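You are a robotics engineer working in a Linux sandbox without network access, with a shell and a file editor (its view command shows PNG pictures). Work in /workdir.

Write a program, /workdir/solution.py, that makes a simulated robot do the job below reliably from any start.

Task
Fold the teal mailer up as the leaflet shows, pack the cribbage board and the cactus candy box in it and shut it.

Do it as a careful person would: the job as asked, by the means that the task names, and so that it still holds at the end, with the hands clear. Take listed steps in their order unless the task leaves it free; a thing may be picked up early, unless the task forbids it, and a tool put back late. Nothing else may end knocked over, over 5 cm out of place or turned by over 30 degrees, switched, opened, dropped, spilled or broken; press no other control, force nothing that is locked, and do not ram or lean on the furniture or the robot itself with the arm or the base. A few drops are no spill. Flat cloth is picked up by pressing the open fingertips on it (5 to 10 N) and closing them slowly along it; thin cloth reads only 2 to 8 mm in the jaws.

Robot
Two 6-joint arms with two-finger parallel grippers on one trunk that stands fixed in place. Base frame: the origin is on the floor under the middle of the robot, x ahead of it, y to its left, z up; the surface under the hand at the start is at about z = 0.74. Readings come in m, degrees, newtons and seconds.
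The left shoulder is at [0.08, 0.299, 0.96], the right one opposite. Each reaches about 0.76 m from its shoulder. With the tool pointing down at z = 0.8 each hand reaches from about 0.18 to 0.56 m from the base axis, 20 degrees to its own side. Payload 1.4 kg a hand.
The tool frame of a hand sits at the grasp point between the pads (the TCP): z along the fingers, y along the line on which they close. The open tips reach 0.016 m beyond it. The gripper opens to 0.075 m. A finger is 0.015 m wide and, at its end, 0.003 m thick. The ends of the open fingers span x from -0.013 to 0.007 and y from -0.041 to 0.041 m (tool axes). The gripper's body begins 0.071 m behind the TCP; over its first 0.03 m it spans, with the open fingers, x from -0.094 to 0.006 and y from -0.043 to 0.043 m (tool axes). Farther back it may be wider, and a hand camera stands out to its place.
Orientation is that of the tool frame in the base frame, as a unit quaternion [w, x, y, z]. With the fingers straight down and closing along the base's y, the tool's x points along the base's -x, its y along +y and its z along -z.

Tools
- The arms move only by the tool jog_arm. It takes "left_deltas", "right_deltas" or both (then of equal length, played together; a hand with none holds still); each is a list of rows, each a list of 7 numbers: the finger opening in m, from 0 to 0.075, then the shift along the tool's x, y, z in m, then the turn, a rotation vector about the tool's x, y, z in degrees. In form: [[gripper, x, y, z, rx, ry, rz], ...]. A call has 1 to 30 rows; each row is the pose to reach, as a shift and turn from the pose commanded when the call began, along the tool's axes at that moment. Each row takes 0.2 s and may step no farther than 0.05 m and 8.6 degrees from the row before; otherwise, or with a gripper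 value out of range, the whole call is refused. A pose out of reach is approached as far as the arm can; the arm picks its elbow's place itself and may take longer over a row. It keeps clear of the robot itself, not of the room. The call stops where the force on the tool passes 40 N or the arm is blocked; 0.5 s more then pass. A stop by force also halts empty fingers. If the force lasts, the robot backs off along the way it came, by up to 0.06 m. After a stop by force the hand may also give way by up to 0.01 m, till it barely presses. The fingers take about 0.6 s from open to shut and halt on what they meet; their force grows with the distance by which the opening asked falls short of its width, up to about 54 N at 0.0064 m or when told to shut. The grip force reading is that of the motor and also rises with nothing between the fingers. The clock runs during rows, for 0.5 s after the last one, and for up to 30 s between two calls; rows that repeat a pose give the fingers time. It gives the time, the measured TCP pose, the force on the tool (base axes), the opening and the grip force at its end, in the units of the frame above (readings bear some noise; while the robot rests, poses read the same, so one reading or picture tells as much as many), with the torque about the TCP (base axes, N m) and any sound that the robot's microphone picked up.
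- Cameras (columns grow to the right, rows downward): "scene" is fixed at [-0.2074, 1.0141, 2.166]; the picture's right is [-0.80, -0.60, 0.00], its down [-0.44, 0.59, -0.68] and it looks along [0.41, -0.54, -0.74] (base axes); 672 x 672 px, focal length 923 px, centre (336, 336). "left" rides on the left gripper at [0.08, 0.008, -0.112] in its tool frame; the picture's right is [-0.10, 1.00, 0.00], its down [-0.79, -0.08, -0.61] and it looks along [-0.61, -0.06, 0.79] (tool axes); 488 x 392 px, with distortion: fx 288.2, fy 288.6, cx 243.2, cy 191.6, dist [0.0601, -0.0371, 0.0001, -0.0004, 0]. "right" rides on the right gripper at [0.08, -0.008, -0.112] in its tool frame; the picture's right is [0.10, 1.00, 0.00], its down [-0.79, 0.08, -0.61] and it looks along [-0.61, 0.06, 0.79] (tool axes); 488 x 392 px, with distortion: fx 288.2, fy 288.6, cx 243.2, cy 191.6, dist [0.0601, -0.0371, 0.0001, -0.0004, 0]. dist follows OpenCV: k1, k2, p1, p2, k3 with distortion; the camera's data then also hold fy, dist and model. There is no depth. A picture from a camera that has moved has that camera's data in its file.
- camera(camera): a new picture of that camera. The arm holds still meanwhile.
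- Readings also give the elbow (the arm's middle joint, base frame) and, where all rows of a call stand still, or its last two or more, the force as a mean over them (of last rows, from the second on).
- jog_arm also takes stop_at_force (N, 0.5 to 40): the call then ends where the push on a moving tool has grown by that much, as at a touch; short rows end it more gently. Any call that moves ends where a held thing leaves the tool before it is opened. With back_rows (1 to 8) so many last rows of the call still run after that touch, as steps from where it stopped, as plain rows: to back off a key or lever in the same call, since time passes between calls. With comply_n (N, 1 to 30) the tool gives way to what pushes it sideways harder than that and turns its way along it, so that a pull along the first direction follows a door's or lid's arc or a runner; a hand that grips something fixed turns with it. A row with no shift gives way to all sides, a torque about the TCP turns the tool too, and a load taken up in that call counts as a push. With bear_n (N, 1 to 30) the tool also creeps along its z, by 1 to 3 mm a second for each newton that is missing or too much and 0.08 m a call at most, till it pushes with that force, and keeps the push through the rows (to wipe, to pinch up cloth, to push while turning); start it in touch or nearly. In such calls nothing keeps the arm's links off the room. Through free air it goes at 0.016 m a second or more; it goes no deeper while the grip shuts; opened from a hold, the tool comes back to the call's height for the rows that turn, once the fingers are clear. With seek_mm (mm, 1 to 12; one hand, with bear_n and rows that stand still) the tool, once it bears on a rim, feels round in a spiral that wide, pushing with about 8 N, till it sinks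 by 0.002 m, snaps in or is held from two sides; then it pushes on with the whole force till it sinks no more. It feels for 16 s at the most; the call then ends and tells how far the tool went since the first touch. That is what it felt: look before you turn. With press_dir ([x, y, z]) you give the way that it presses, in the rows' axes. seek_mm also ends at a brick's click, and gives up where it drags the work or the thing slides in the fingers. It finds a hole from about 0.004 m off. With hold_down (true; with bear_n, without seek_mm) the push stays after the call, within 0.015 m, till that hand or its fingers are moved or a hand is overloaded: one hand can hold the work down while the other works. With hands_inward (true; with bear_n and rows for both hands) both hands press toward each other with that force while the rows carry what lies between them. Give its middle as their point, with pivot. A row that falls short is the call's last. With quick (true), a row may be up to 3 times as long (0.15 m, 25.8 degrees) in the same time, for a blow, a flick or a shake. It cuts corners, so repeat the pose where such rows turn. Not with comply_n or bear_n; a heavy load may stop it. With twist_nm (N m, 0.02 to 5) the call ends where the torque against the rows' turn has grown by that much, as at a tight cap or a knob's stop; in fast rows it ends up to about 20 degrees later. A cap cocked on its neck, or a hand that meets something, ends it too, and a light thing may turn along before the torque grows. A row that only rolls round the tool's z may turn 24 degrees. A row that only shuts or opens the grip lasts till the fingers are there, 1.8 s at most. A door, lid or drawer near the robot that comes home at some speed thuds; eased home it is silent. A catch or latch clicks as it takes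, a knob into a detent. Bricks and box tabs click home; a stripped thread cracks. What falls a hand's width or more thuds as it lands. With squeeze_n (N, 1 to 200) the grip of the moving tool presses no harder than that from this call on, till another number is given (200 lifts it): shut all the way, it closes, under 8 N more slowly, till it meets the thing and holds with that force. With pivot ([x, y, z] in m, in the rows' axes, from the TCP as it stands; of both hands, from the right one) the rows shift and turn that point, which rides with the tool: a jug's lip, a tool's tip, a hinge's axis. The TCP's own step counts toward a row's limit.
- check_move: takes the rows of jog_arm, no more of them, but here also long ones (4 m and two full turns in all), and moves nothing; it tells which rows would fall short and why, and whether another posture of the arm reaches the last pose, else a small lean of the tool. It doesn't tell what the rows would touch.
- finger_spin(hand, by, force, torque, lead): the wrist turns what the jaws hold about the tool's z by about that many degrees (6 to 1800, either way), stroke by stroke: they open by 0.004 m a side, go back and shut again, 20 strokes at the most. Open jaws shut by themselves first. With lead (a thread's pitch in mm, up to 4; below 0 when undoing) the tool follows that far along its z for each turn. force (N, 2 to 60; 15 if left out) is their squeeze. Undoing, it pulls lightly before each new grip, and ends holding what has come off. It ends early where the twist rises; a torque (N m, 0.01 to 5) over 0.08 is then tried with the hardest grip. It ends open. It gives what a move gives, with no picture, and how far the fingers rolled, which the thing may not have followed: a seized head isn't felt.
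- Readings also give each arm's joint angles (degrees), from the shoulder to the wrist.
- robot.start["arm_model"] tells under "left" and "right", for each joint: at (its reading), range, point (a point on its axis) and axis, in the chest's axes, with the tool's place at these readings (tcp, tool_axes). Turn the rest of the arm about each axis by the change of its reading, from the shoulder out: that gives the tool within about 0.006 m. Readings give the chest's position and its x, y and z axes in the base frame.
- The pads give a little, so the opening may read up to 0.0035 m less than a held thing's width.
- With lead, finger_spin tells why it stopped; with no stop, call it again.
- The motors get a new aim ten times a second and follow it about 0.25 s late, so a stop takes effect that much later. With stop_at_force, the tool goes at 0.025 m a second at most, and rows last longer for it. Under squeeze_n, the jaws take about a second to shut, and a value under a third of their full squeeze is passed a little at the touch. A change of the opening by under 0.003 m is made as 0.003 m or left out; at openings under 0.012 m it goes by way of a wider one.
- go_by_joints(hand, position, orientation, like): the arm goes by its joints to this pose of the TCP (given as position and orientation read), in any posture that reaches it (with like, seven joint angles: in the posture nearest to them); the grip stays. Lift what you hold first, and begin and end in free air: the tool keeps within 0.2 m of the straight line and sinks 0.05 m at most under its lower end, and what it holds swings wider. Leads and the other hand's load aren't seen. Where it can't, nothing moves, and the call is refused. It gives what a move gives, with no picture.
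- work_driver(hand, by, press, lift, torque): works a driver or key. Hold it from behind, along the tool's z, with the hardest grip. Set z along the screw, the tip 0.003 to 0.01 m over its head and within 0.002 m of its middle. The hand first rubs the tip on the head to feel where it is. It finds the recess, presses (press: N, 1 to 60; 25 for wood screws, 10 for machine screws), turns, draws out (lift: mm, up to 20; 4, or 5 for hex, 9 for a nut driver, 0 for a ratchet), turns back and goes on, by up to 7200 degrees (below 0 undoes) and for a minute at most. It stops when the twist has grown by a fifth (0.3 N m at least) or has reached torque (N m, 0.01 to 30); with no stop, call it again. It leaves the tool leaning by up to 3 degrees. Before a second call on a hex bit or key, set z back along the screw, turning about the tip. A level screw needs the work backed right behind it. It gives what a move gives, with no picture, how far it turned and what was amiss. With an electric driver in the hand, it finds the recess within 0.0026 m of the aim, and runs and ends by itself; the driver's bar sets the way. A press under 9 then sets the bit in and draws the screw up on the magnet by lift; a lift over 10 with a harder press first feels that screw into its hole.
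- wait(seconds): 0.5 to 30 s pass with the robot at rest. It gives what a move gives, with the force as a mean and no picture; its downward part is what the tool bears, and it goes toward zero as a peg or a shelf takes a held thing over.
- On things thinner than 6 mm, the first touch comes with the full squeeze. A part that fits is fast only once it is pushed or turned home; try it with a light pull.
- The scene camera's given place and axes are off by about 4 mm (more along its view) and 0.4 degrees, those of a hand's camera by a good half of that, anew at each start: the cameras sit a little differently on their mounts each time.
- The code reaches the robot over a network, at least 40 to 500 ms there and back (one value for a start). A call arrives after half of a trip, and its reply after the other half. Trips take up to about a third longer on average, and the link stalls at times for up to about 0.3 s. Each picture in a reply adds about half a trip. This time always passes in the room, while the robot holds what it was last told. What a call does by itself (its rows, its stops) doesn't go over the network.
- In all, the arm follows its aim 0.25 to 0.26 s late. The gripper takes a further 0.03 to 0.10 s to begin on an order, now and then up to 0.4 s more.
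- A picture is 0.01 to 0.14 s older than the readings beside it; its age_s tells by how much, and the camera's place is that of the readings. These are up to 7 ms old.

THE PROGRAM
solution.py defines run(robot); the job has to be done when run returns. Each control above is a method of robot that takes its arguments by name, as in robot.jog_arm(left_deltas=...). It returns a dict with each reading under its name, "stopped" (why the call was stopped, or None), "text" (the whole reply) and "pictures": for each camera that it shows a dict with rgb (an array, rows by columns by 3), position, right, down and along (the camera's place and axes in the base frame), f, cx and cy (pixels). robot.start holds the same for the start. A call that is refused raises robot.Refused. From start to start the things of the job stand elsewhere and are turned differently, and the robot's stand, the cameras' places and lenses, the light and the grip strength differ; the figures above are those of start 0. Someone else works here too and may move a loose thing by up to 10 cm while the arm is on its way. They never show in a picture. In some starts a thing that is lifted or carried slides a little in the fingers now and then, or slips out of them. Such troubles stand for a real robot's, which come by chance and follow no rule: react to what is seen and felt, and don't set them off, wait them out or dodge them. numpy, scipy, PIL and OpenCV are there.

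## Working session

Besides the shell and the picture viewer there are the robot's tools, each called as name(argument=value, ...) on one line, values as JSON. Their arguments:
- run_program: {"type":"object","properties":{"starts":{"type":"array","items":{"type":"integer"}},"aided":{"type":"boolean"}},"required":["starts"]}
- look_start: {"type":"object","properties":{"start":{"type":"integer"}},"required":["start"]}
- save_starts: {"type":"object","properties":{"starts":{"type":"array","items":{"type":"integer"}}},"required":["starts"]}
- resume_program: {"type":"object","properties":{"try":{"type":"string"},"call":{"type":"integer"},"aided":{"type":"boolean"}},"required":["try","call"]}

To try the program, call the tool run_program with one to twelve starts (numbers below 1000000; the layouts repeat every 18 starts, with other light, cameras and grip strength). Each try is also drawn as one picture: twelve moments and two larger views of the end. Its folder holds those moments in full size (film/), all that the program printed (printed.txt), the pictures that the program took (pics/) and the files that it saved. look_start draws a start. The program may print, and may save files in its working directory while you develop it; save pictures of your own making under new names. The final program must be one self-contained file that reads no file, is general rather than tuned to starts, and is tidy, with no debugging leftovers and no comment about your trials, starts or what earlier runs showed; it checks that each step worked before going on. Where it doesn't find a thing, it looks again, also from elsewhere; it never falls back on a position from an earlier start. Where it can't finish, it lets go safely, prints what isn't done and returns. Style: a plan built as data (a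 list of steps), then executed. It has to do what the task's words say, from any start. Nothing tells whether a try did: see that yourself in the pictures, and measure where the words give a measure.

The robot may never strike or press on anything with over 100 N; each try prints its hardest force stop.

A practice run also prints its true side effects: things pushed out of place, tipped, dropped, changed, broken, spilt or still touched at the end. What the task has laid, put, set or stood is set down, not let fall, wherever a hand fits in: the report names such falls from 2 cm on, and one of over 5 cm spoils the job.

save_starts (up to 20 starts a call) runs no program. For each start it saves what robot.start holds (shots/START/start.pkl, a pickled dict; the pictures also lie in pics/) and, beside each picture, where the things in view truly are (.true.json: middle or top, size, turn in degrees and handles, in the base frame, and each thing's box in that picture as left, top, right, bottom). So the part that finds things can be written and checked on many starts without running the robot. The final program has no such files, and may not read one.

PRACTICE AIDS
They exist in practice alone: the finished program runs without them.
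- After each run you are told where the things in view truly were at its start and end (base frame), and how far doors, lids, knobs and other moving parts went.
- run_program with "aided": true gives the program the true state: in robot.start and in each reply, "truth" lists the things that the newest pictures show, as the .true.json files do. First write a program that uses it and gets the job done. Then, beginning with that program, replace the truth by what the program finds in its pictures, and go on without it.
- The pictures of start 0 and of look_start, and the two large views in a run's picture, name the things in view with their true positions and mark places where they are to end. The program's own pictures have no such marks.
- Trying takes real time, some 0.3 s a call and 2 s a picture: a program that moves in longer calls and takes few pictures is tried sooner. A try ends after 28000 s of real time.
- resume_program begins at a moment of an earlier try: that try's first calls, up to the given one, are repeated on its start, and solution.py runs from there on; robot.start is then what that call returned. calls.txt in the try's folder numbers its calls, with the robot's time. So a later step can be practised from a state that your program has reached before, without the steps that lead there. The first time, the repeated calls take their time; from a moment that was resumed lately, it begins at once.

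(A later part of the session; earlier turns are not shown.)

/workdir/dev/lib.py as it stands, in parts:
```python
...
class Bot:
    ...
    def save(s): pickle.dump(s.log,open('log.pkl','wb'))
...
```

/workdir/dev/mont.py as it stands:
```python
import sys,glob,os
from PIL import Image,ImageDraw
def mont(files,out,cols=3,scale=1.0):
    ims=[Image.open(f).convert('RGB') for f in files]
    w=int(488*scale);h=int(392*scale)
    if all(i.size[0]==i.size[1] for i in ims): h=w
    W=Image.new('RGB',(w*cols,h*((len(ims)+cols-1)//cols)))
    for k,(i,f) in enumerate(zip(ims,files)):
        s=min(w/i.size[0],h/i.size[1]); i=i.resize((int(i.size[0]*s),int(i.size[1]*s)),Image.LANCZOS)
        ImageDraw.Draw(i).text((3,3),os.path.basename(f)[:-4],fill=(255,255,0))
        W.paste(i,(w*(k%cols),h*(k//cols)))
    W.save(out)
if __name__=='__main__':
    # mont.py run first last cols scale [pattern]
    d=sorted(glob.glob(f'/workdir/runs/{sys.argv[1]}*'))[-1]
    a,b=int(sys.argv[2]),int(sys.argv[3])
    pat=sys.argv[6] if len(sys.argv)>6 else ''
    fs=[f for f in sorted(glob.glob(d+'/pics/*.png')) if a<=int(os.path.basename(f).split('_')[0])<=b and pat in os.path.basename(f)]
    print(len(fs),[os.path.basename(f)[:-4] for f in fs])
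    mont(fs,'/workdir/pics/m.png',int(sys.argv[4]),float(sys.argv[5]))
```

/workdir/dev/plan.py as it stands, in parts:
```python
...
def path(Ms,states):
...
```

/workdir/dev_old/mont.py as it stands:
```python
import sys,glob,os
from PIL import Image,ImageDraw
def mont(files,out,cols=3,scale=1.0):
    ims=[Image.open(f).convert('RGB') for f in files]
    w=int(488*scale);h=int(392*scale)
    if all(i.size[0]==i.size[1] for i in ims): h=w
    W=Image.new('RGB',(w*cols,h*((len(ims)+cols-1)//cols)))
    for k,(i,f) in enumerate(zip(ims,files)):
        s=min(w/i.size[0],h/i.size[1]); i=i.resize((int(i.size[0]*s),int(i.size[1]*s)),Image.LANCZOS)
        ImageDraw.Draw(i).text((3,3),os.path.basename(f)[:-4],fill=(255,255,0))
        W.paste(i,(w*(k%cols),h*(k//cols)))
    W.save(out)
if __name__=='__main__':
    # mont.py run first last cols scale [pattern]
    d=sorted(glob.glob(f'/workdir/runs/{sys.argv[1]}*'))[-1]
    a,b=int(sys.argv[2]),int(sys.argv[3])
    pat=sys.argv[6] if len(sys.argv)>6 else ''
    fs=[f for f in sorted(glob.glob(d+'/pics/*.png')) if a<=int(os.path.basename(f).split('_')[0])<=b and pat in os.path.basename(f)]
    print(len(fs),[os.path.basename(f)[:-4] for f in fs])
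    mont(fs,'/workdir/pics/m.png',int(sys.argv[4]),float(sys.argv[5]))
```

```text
truly, at the end (base frame, m): teal mailer left wall top middle [0.356, 0.138, 0.804], turned to 91.0 degrees (shut 90.0, open 0.0); teal mailer left outer wall middle [0.356, 0.142, 0.773], turned to 89.6 degrees (shut 90.0, open 0.0); teal mailer left lid wing middle [0.357, 0.13, 0.78], turned to 90.2 degrees (shut 90.0, open 0.0); teal mailer left inner wall middle [0.356, 0.135, 0.774], turned to 88.3 degrees (shut 90.0, open 0.0); mailer leaflet middle [0.568, -0.353, 0.873], turned -84.0 degrees; teal mailer lid middle [0.357, 0.053, 0.803], turned to 90.9 degrees (shut 90.0, open 0.0); teal mailer front wall middle [0.305, 0.053, 0.773], turned to 89.2 degrees (shut 90.0, open 0.0); teal mailer tuck flap middle [0.308, 0.053, 0.773], turned to 88.8 degrees (shut 90.0, open 0.0); teal mailer right wall top middle [0.358, -0.032, 0.804], turned to 91.8 degrees (shut 90.0, open 0.0); teal mailer right outer wall middle [0.358, -0.035, 0.773], turned to 89.6 degrees (shut 90.0, open 0.0); teal mailer back wall middle [0.407, 0.054, 0.773], turned to 91.2 degrees (shut 90.0, open 0.0); teal mailer right inner wall middle [0.358, -0.028, 0.774], turned to 87.5 degrees (shut 90.0, open 0.0); teal mailer right lid wing middle [0.359, -0.023, 0.78], turned to 91.1 degrees (shut 90.0, open 0.0)
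truly, parts that move: teal mailer right inner wall turns from 90 (shut) to 0 (open) degrees: -0 at the start, -0.1 to 100.6 on the way, 87.5 at the end; teal mailer right wall top turns from 90 (shut) to 0 (open) degrees: -0 at the start, -0 to 93.9 on the way, 91.8 at the end; teal mailer right outer wall turns from 90 (shut) to 0 (open) degrees: -0 at the start, -0.2 to 90.5 on the way, 89.6 at the end; teal mailer right front ear turns from 90 (shut) to 0 (open) degrees: -0 at the start, -9.9 to 152.4 on the way, 89.5 at the end; teal mailer right lid wing turns from 90 (shut) to 0 (open) degrees: 0 at the start, -0.8 to 154.6 on the way, 91.1 at the end; teal mailer right back ear turns from 90 (shut) to 0 (open) degrees: 0 at the start, -5.7 to 149.6 on the way, 89.4 at the end; teal mailer tuck flap turns from 90 (shut) to 0 (open) degrees: -0 at the start, -0 to 140.9 on the way, 88.8 at the end; teal mailer front wall turns from 90 (shut) to 0 (open) degrees: 0 at the start, 0 to 141.3 on the way, 89.2 at the end
find the mailer and the items
put the cribbage board aside
put the candy box aside
slide the blank into place
slide the blank into place
slide the blank into place
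lift the front wall
slide the blank into place
lift the front wall
slide the blank into place
lift the front wall
lift the front wall
lift the front wall
  a move was stopped: stopped in row 2 (left hand): the force on the tool passed its limit at 40 N (the readings are from after the stop); the commanded pose is now the measured one
lift the front wall
lift the front wall
  a move was stopped: stopped in row 2 (left hand): the force on the tool passed its limit at 40 N (the readings are from after the stop); the commanded pose is now the measured one
lift the front wall
raise the front wall
make the front wall stay up
raise the back wall
make the back wall stay up
fold the right back ear in
fold the right back ear in
fold the right front ear in
roll the right side wall over
press the right tab home
fold the left back ear in
fold the left front ear in
roll the left side wall over
press the left tab home
pack the cribbage board
pack the candy box
fold the lid's left wing in
fold the lid's right wing in
bend the tuck flap
shut the lid
the mailer is packed and shut

start 240: the program ran to its end; ended at 1033 s after 923 calls; force stops 0; side effects: none; picture: runs/160_start240/film.png
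truly, at the start (base frame, m): teal mailer middle [0.421, 0.165, 0.741], turned -108.0 degrees; cribbage board middle [0.591, 0.437, 0.748], turned -14.0 degrees; teal mailer inside top [0.425, 0.164, 0.743], turned -108.0 degrees; cactus candy box middle [0.406, -0.287, 0.749], turned 176.0 degrees; teal mailer right inner wall middle [0.364, -0.015, 0.741], turned to -0.0 degrees (shut 90.0, open 0.0); teal mailer right wall top middle [0.374, 0.018, 0.741], turned to -0.0 degrees (shut 90.0, open 0.0); teal mailer right front ear middle [0.311, 0.088, 0.741], turned to -0.0 degrees (shut 90.0, open 0.0); teal mailer right outer wall middle [0.385, 0.051, 0.741], turned to -0.0 degrees (shut 90.0, open 0.0); teal mailer right back ear middle [0.466, 0.038, 0.741], turned to 0.0 degrees (shut 90.0, open 0.0); teal mailer front wall middle [0.343, 0.19, 0.741], turned to 0.0 degrees (shut 90.0, open 0.0); teal mailer right lid wing middle [0.548, 0.02, 0.741], turned to 0.0 degrees (shut 90.0, open 0.0); teal mailer back wall middle [0.501, 0.14, 0.741], turned to -0.0 degrees (shut 90.0, open 0.0); teal mailer left front ear middle [0.376, 0.292, 0.741], turned to -0.0 degrees (shut 90.0, open 0.0); teal mailer left inner wall middle [0.479, 0.345, 0.741], turned to -0.0 degrees (shut 90.0, open 0.0); teal mailer lid middle [0.578, 0.115, 0.741], turned to -0.0 degrees (shut 90.0, open 0.0); teal mailer left wall top middle [0.469, 0.313, 0.741], turned to -0.0 degrees (shut 90.0, open 0.0)
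truly, at the end (base frame, m): teal mailer left wall top middle [0.372, 0.132, 0.805], turned to 90.4 degrees (shut 90.0, open 0.0); teal mailer left outer wall middle [0.372, 0.135, 0.773], turned to 89.6 degrees (shut 90.0, open 0.0); teal mailer left inner wall middle [0.372, 0.128, 0.774], turned to 88.9 degrees (shut 90.0, open 0.0); teal mailer left lid wing middle [0.373, 0.123, 0.779], turned to 91.1 degrees (shut 90.0, open 0.0); teal mailer lid middle [0.369, 0.047, 0.802], turned to 91.4 degrees (shut 90.0, open 0.0); teal mailer right wall top middle [0.366, -0.038, 0.805], turned to 89.4 degrees (shut 90.0, open 0.0); teal mailer front wall middle [0.317, 0.049, 0.773], turned to 89.2 degrees (shut 90.0, open 0.0); teal mailer tuck flap middle [0.32, 0.049, 0.772], turned to 88.2 degrees (shut 90.0, open 0.0); teal mailer right outer wall middle [0.366, -0.042, 0.773], turned to 89.6 degrees (shut 90.0, open 0.0); teal mailer right inner wall middle [0.366, -0.035, 0.774], turned to 89.9 degrees (shut 90.0, open 0.0); teal mailer right lid wing middle [0.367, -0.031, 0.779], turned to 89.3 degrees (shut 90.0, open 0.0); teal mailer back wall middle [0.42, 0.045, 0.773], turned to 91.2 degrees (shut 90.0, open 0.0); mailer leaflet middle [0.645, -0.301, 0.873], turned -84.0 degrees
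truly, parts that move: teal mailer right inner wall turns from 90 (shut) to 0 (open) degrees: -0 at the start, -0.2 to 111.7 on the way, 89.9 at the end; teal mailer right wall top turns from 90 (shut) to 0 (open) degrees: -0 at the start, -0.1 to 91.9 on the way, 89.4 at the end; teal mailer right front ear turns from 90 (shut) to 0 (open) degrees: -0 at the start, -5.8 to 150.5 on the way, 89.4 at the end; teal mailer right outer wall turns from 90 (shut) to 0 (open) degrees: -0 at the start, -0 to 90.5 on the way, 89.6 at the end; teal mailer right back ear turns from 90 (shut) to 0 (open) degrees: 0 at the start, -6.5 to 151 on the way, 89.4 at the end; teal mailer front wall turns from 90 (shut) to 0 (open) degrees: 0 at the start, 0 to 138.9 on the way, 89.2 at the end; teal mailer right lid wing turns from 90 (shut) to 0 (open) degrees: 0 at the start, 0 to 151.4 on the way, 89.3 at the end; teal mailer back wall turns from 90 (shut) to 0 (open) degrees: -0 at the start, -0.1 to 139 on the way, 91.2 at the end
find the mailer and the items
put the cribbage board aside
put the candy box aside
slide the blank into place
lift the front wall
lift the front wall
lift the front wall
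lift the front wall
lift the front wall
raise the front wall
make the front wall stay up
raise the back wall
make the back wall stay up
fold the right back ear in
fold the right front ear in
roll the right side wall over
press the right tab home
fold the left back ear in
fold the left front ear in
roll the left side wall over
press the left tab home
pack the cribbage board
pack the candy box
fold the lid's left wing in
fold the lid's right wing in
bend the tuck flap
shut the lid
the mailer is packed and shut

start 241: the program ran to its end; ended at 1098 s after 893 calls; force stops 0; side effects: none; picture: runs/160_start241/film.png
truly, at the start (base frame, m): teal mailer middle [0.396, 0.101, 0.741], turned -64.0 degrees; cribbage board middle [0.625, 0.331, 0.748], turned -161.0 degrees; teal mailer inside top [0.399, 0.103, 0.743], turned -64.0 degrees; cactus candy box middle [0.344, -0.185, 0.749], turned 25.0 degrees; teal mailer right front ear middle [0.369, -0.031, 0.741], turned to -0.0 degrees (shut 90.0, open 0.0); teal mailer front wall middle [0.321, 0.065, 0.741], turned to 0.0 degrees (shut 90.0, open 0.0); teal mailer right outer wall middle [0.448, -0.006, 0.741], turned to -0.0 degrees (shut 90.0, open 0.0); teal mailer left front ear middle [0.276, 0.163, 0.741], turned to -0.0 degrees (shut 90.0, open 0.0); teal mailer right wall top middle [0.463, -0.038, 0.741], turned to -0.0 degrees (shut 90.0, open 0.0); teal mailer right inner wall middle [0.478, -0.068, 0.741], turned to -0.0 degrees (shut 90.0, open 0.0); teal mailer left outer wall middle [0.343, 0.209, 0.741], turned to -0.0 degrees (shut 90.0, open 0.0); teal mailer right back ear middle [0.516, 0.04, 0.741], turned to 0.0 degrees (shut 90.0, open 0.0); teal mailer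 back wall middle [0.471, 0.138, 0.741], turned to -0.0 degrees (shut 90.0, open 0.0); teal mailer left wall top middle [0.328, 0.241, 0.741], turned to -0.0 degrees (shut 90.0, open 0.0); teal mailer left inner wall middle [0.313, 0.271, 0.741], turned to -0.0 degrees (shut 90.0, open 0.0); teal mailer left back ear middle [0.422, 0.234, 0.741], turned to 0.0 degrees (shut 90.0, open 0.0)
truly, at the end (base frame, m): teal mailer left wall top middle [0.363, 0.134, 0.804], turned to 91.1 degrees (shut 90.0, open 0.0); teal mailer left outer wall middle [0.363, 0.137, 0.773], turned to 89.6 degrees (shut 90.0, open 0.0); teal mailer left inner wall middle [0.363, 0.13, 0.774], turned to 88.3 degrees (shut 90.0, open 0.0); teal mailer left lid wing middle [0.364, 0.125, 0.779], turned to 91.5 degrees (shut 90.0, open 0.0); teal mailer lid middle [0.362, 0.049, 0.802], turned to 91.3 degrees (shut 90.0, open 0.0); teal mailer front wall middle [0.31, 0.049, 0.773], turned to 89.2 degrees (shut 90.0, open 0.0); teal mailer tuck flap middle [0.313, 0.049, 0.772], turned to 88.3 degrees (shut 90.0, open 0.0); teal mailer right wall top middle [0.362, -0.036, 0.804], turned to 91.1 degrees (shut 90.0, open 0.0); teal mailer right outer wall middle [0.362, -0.04, 0.773], turned to 89.6 degrees (shut 90.0, open 0.0); teal mailer back wall middle [0.413, 0.049, 0.773], turned to 91.2 degrees (shut 90.0, open 0.0); teal mailer right inner wall middle [0.362, -0.032, 0.774], turned to 88.2 degrees (shut 90.0, open 0.0); teal mailer right lid wing middle [0.363, -0.028, 0.779], turned to 90.4 degrees (shut 90.0, open 0.0); mailer leaflet middle [0.68, -0.229, 0.873], turned -85.0 degrees
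truly, parts that move: teal mailer right front ear turns from 90 (shut) to 0 (open) degrees: -0 at the start, -11.8 to 156.8 on the way, 89.5 at the end; teal mailer front wall turns from 90 (shut) to 0 (open) degrees: 0 at the start, 0 to 142.1 on the way, 89.2 at the end; teal mailer right outer wall turns from 90 (shut) to 0 (open) degrees: -0 at the start, -0 to 90.6 on the way, 89.6 at the end; teal mailer left front ear turns from 90 (shut) to 0 (open) degrees: -0 at the start, -11.8 to 154.4 on the way, 89.5 at the end; teal mailer right wall top turns from 90 (shut) to 0 (open) degrees: -0 at the start, -0.1 to 94.7 on the way, 91.1 at the end; teal mailer right inner wall turns from 90 (shut) to 0 (open) degrees: -0 at the start, -0.1 to 109.5 on the way, 88.2 at the end; teal mailer left outer wall turns from 90 (shut) to 0 (open) degrees: -0 at the start, -0.3 to 90.4 on the way, 89.6 at the end; teal mailer right back ear turns from 90 (shut) to 0 (open) degrees: 0 at the start, -4.7 to 151.4 on the way, 89.4 at the end
find the mailer and the items
put the cribbage board aside
put the candy box aside
slide the blank into place
lift the front wall
lift the front wall
lift the front wall
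lift the front wall
raise the front wall
make the front wall stay up
raise the back wall
make the back wall stay up
fold the right back ear in
fold the right front ear in
roll the right side wall over
press the right tab home
fold the left back ear in
fold the left front ear in
roll the left side wall over
press the left tab home
pack the cribbage board
pack the candy box
fold the lid's left wing in
fold the lid's right wing in
bend the tuck flap
shut the lid
the mailer is packed and shut
```

```bash
cd /workdir; cat /tmp/mont.py | head -20; python3 - <<'E'
import glob,os,numpy as np,cv2
from PIL import Image,ImageDraw
tiles=[]
for s in range(230,242):
    fs=sorted(glob.glob(f'/workdir/runs/160_start{s}/pics/*.png'),key=lambda f:int(os.path.basename(f).split('_')[0]))
    hand=[f for f in fs if 'scene' not in f]
    # the last hand picture with a large patch of pink on teal surroundings
    pick=None
    for f in hand[::-1][:45]:
        a=np.array(Image.open(f).convert('RGB')); h=cv2.cvtColor(a,cv2.COLOR_RGB2HSV)
        pink=((h[...,0]>150)&(h[...,0]<175)&(h[...,1]>110)&(h[...,2]>60)).sum()
        if pink>1500: pick=f;break
    last=[f for f in hand if 'left' in f][-1]
    t=Image.new('RGB',(640,257))
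    for k,f in enumerate((pick,last)):
        if f:
            im=Image.open(f).convert('RGB').resize((320,257)); ImageDraw.Draw(im).text((3,3),f'{s} {os.path.basename(f)[:-4]}',fill='yellow'); t.paste(im,(320*k,0))
    tiles.append(t)
m=Image.new('RGB',(1920,257*4))
for k,t in enumerate(tiles): m.paste(t,(640*(k%3),257*(k//3)))
m.save('/workdir/pics/check160.png')
E
```

```text
import sys
from PIL import Image, ImageDraw
run=sys.argv[1]; names=sys.argv[2:]
W,H=488,392
cols=4
rows=(len(names)+cols-1)//cols
m=Image.new('RGB',(W*cols,H*rows))
for k,n in enumerate(names):
    im=Image.open(f'/workdir/runs/{run}/pics/{n}.png').convert('RGB')
    if 'scene' in n: im=im.crop((200,220,500,461)).resize((W,H),Image.LANCZOS)
    ImageDraw.Draw(im).text((4,4),n,fill=(255,255,0))
    m.paste(im,(W*(k%cols),H*(k//cols)))
m.save('/workdir/pics/m.png')
```

View /workdir/pics/check160.png

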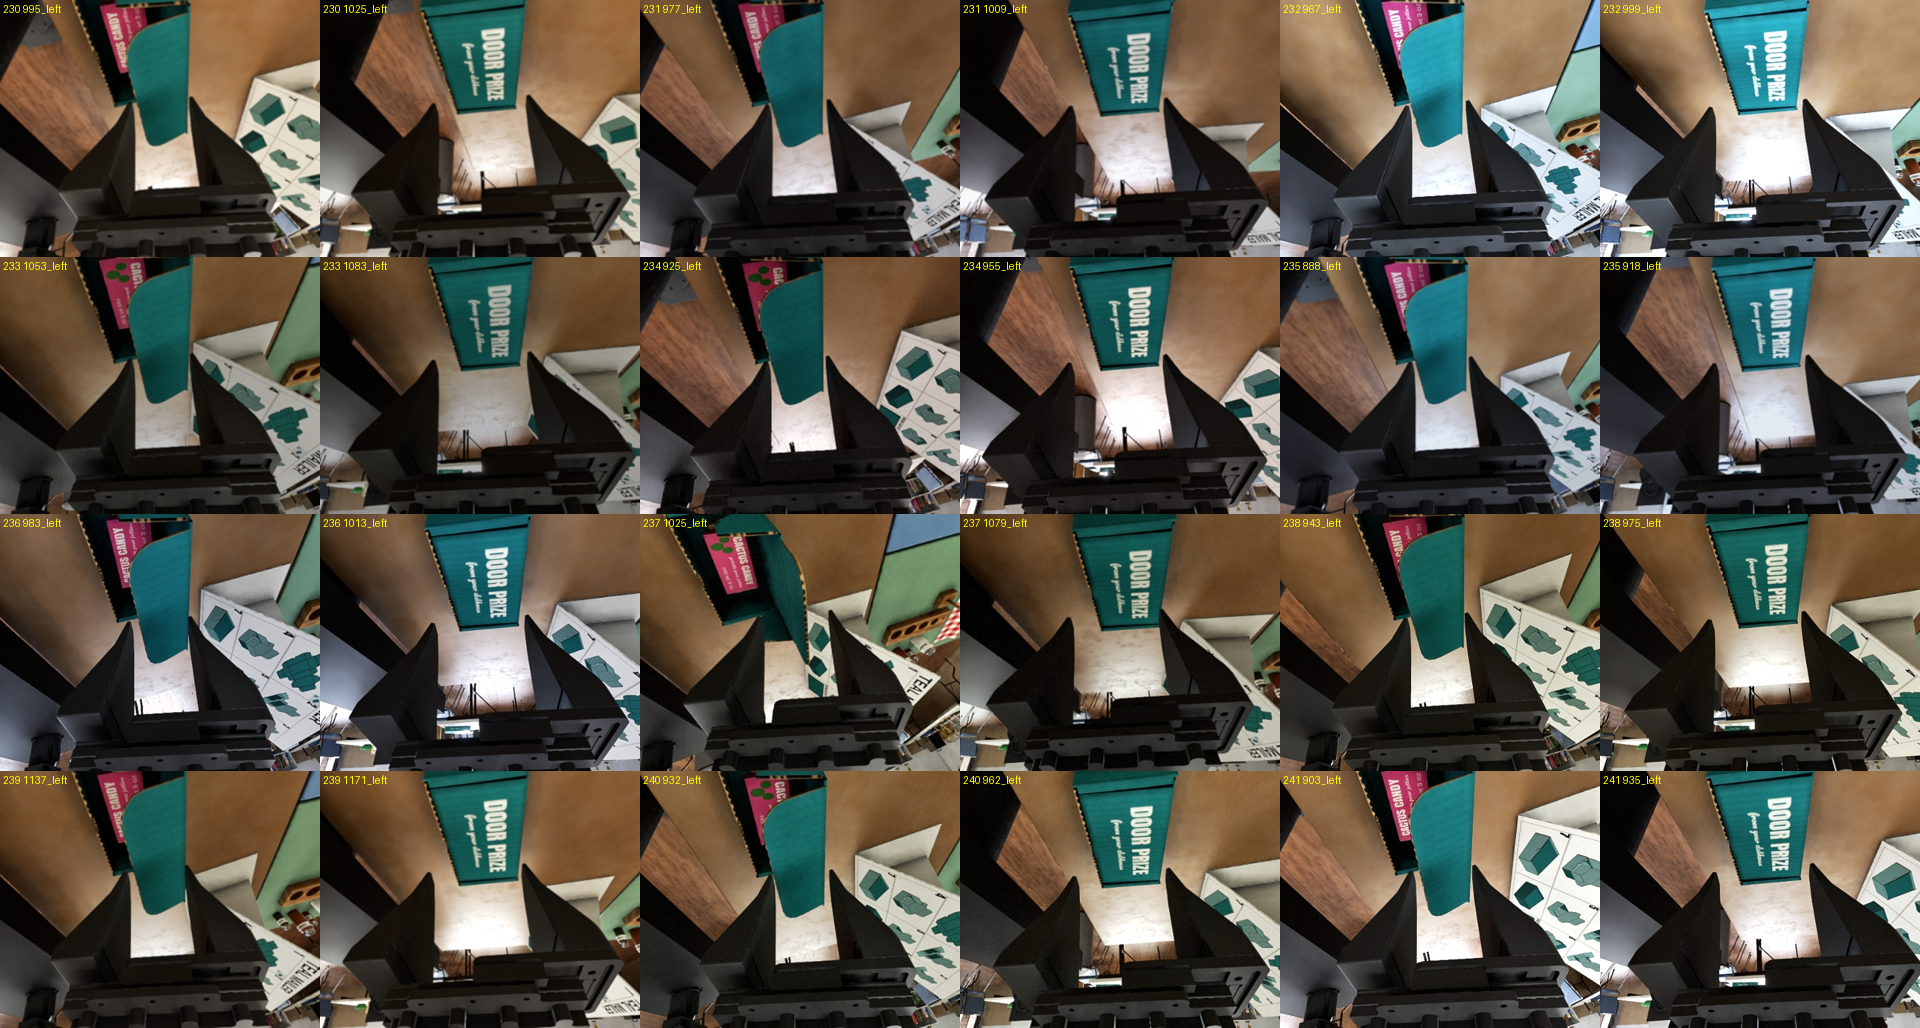

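View /workdir/runs/160_start234/film.png

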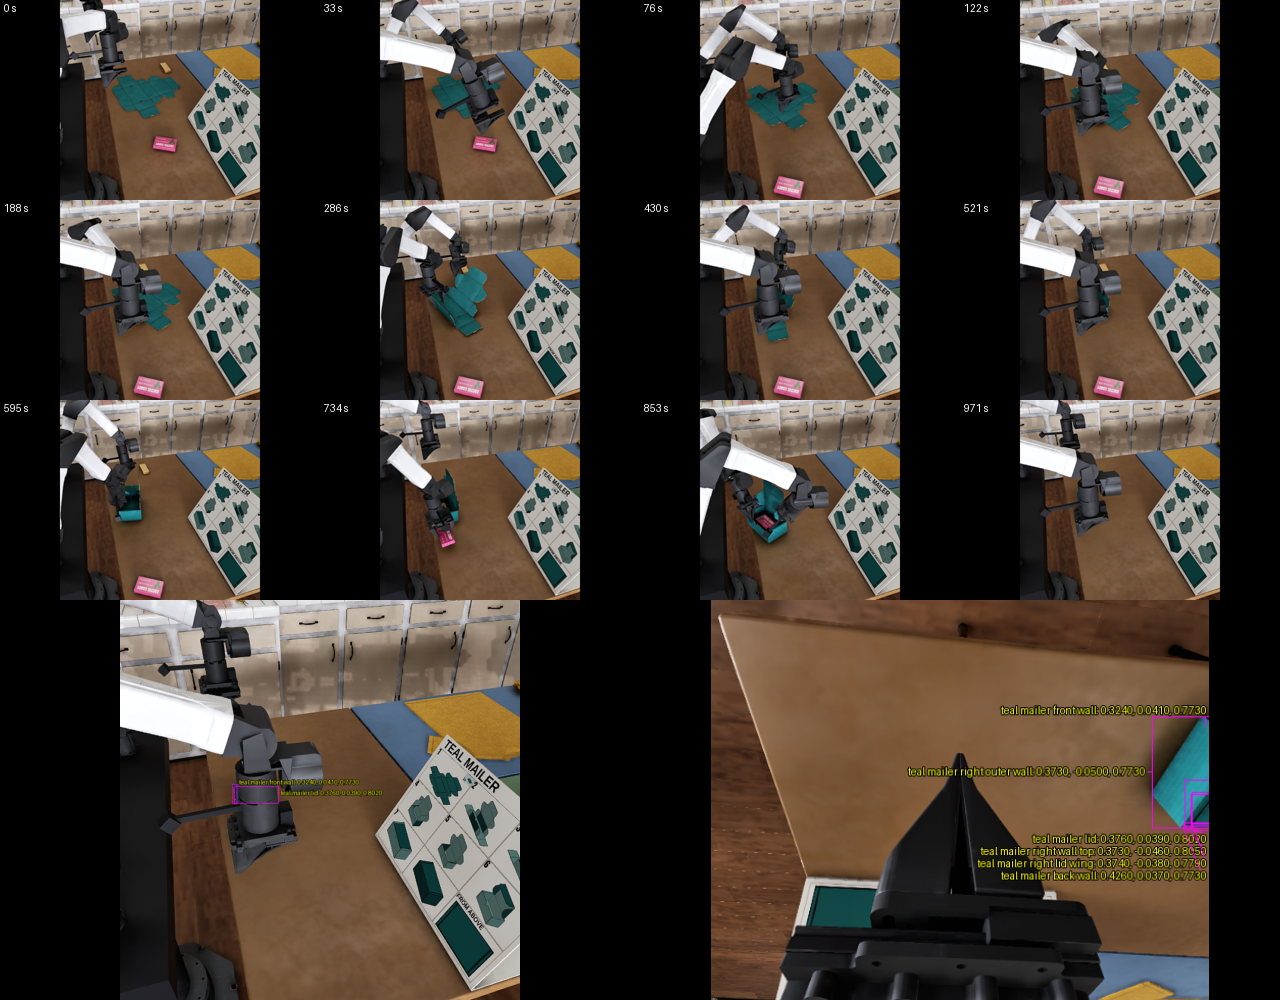

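```bash
cd /workdir; python3 - <<'E'
import glob,os,numpy as np,cv2
from PIL import Image,ImageDraw
m=Image.new('RGB',(1920,257*4))
for k,s in enumerate(range(230,242)):
    fs=sorted(glob.glob(f'/workdir/runs/160_start{s}/pics/*.png'),key=lambda f:int(os.path.basename(f).split('_')[0]))
    hand=[f for f in fs if 'scene' not in f][-60:]
    def pink(f):
        h=cv2.cvtColor(np.array(Image.open(f).convert('RGB')),cv2.COLOR_RGB2HSV)
        return ((h[...,0]>150)&(h[...,0]<178)&(h[...,1]>110)&(h[...,2]>40)).sum()
    p=[pink(f) if 'right' in f else 0 for f in hand]
    i=int(np.argmax(p))                     # the candy box in the right hand
    first=next(j for j in range(len(p)) if j>=i-8 and p[j]>4000)
    left=[f for f in hand[:first] if 'left' in f][-1]
    nxt=[f for f in hand[i+1:] if 'right' in f][0]
    for c,f in enumerate((left,nxt)):
        a=np.array(Image.open(f).convert('RGB'))/255.
        im=Image.fromarray(np.uint8(255*a**.6)).resize((320,257)); ImageDraw.Draw(im).text((3,3),f'{s} {os.path.basename(f)[:-4]}',fill='yellow'); m.paste(im,(640*(k%3)+320*c,257*(k//3)))
m.save('/workdir/pics/check160b.png')
E
cmp solution.py runs/160_start230/solution.py && echo same; grep -n -i -E "start [0-9]|trial|earlier run|debug|TODO" solution.py | head; sed -n 1,30p solution.py
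```

```text
same
494:            trials = random.choice(parents, brood) + random.normal(0, spread, (brood, 3)) * .7 ** k
495:            scored += [(self.cover(place)[0], *place) for place in trials]
973:        for trial in range(30):
974:            if danger < 1 or danger < 8 and trial > 6:
978:            via = np.clip(via + job.random.normal(0, rad(trial / 2), 6), self.arm.low + .1, self.arm.high - .1)
979:            stops = [self.target, *backed[:trial % 2], via, *backed[1:1 + trial // 2 % 2], end]
"""Folds a teal mailer, packs a cribbage board and a candy box in it and shuts it.

The job is the list PLAN at the end of the file. Each step has an action and a test of its result; a step is repeated
until the test holds. The cameras keep one estimate of the mailer's place, its crease angles and the arms' errors.

Lengths are in mm, angles in degrees (joints and the estimate: radians), forces in N. The mailer's frame has its
origin under the middle of the base, x to the right and y toward the lid; a crease is at 0 when flat and at 90 when
shut. A hand's frame is the tool frame moved to the fingertips.
"""
import re
from collections import namedtuple
from copy import deepcopy
from functools import lru_cache
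from itertools import takewhile

import cv2
import numpy as np
from scipy.ndimage import map_coordinates
from scipy.optimize import minimize
from scipy.spatial.distance import cdist
from scipy.spatial.transform import Rotation


class Trouble(Exception):
    """Something did not go as planned; the step has to begin again."""


# ------------------------------------------------------------------------------------------------------------- geometry

rad = np.radians
```

View /workdir/pics/check160b.png

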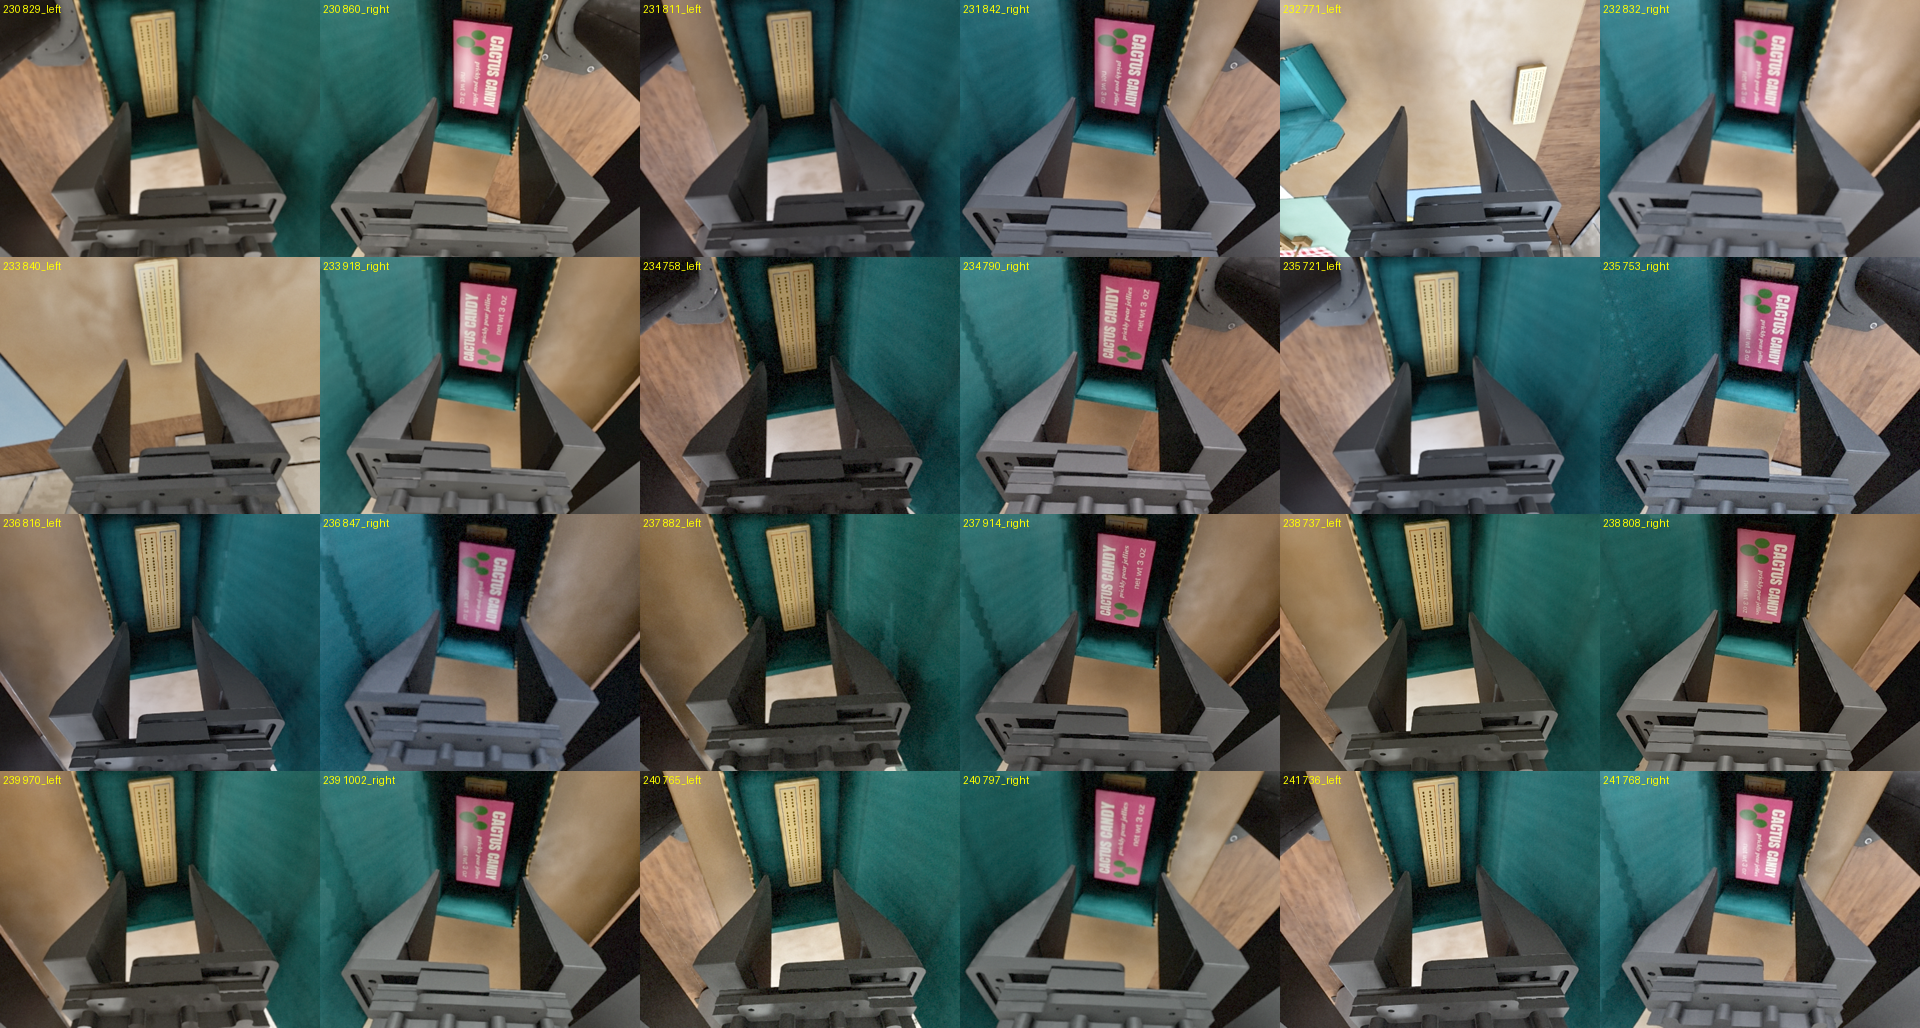

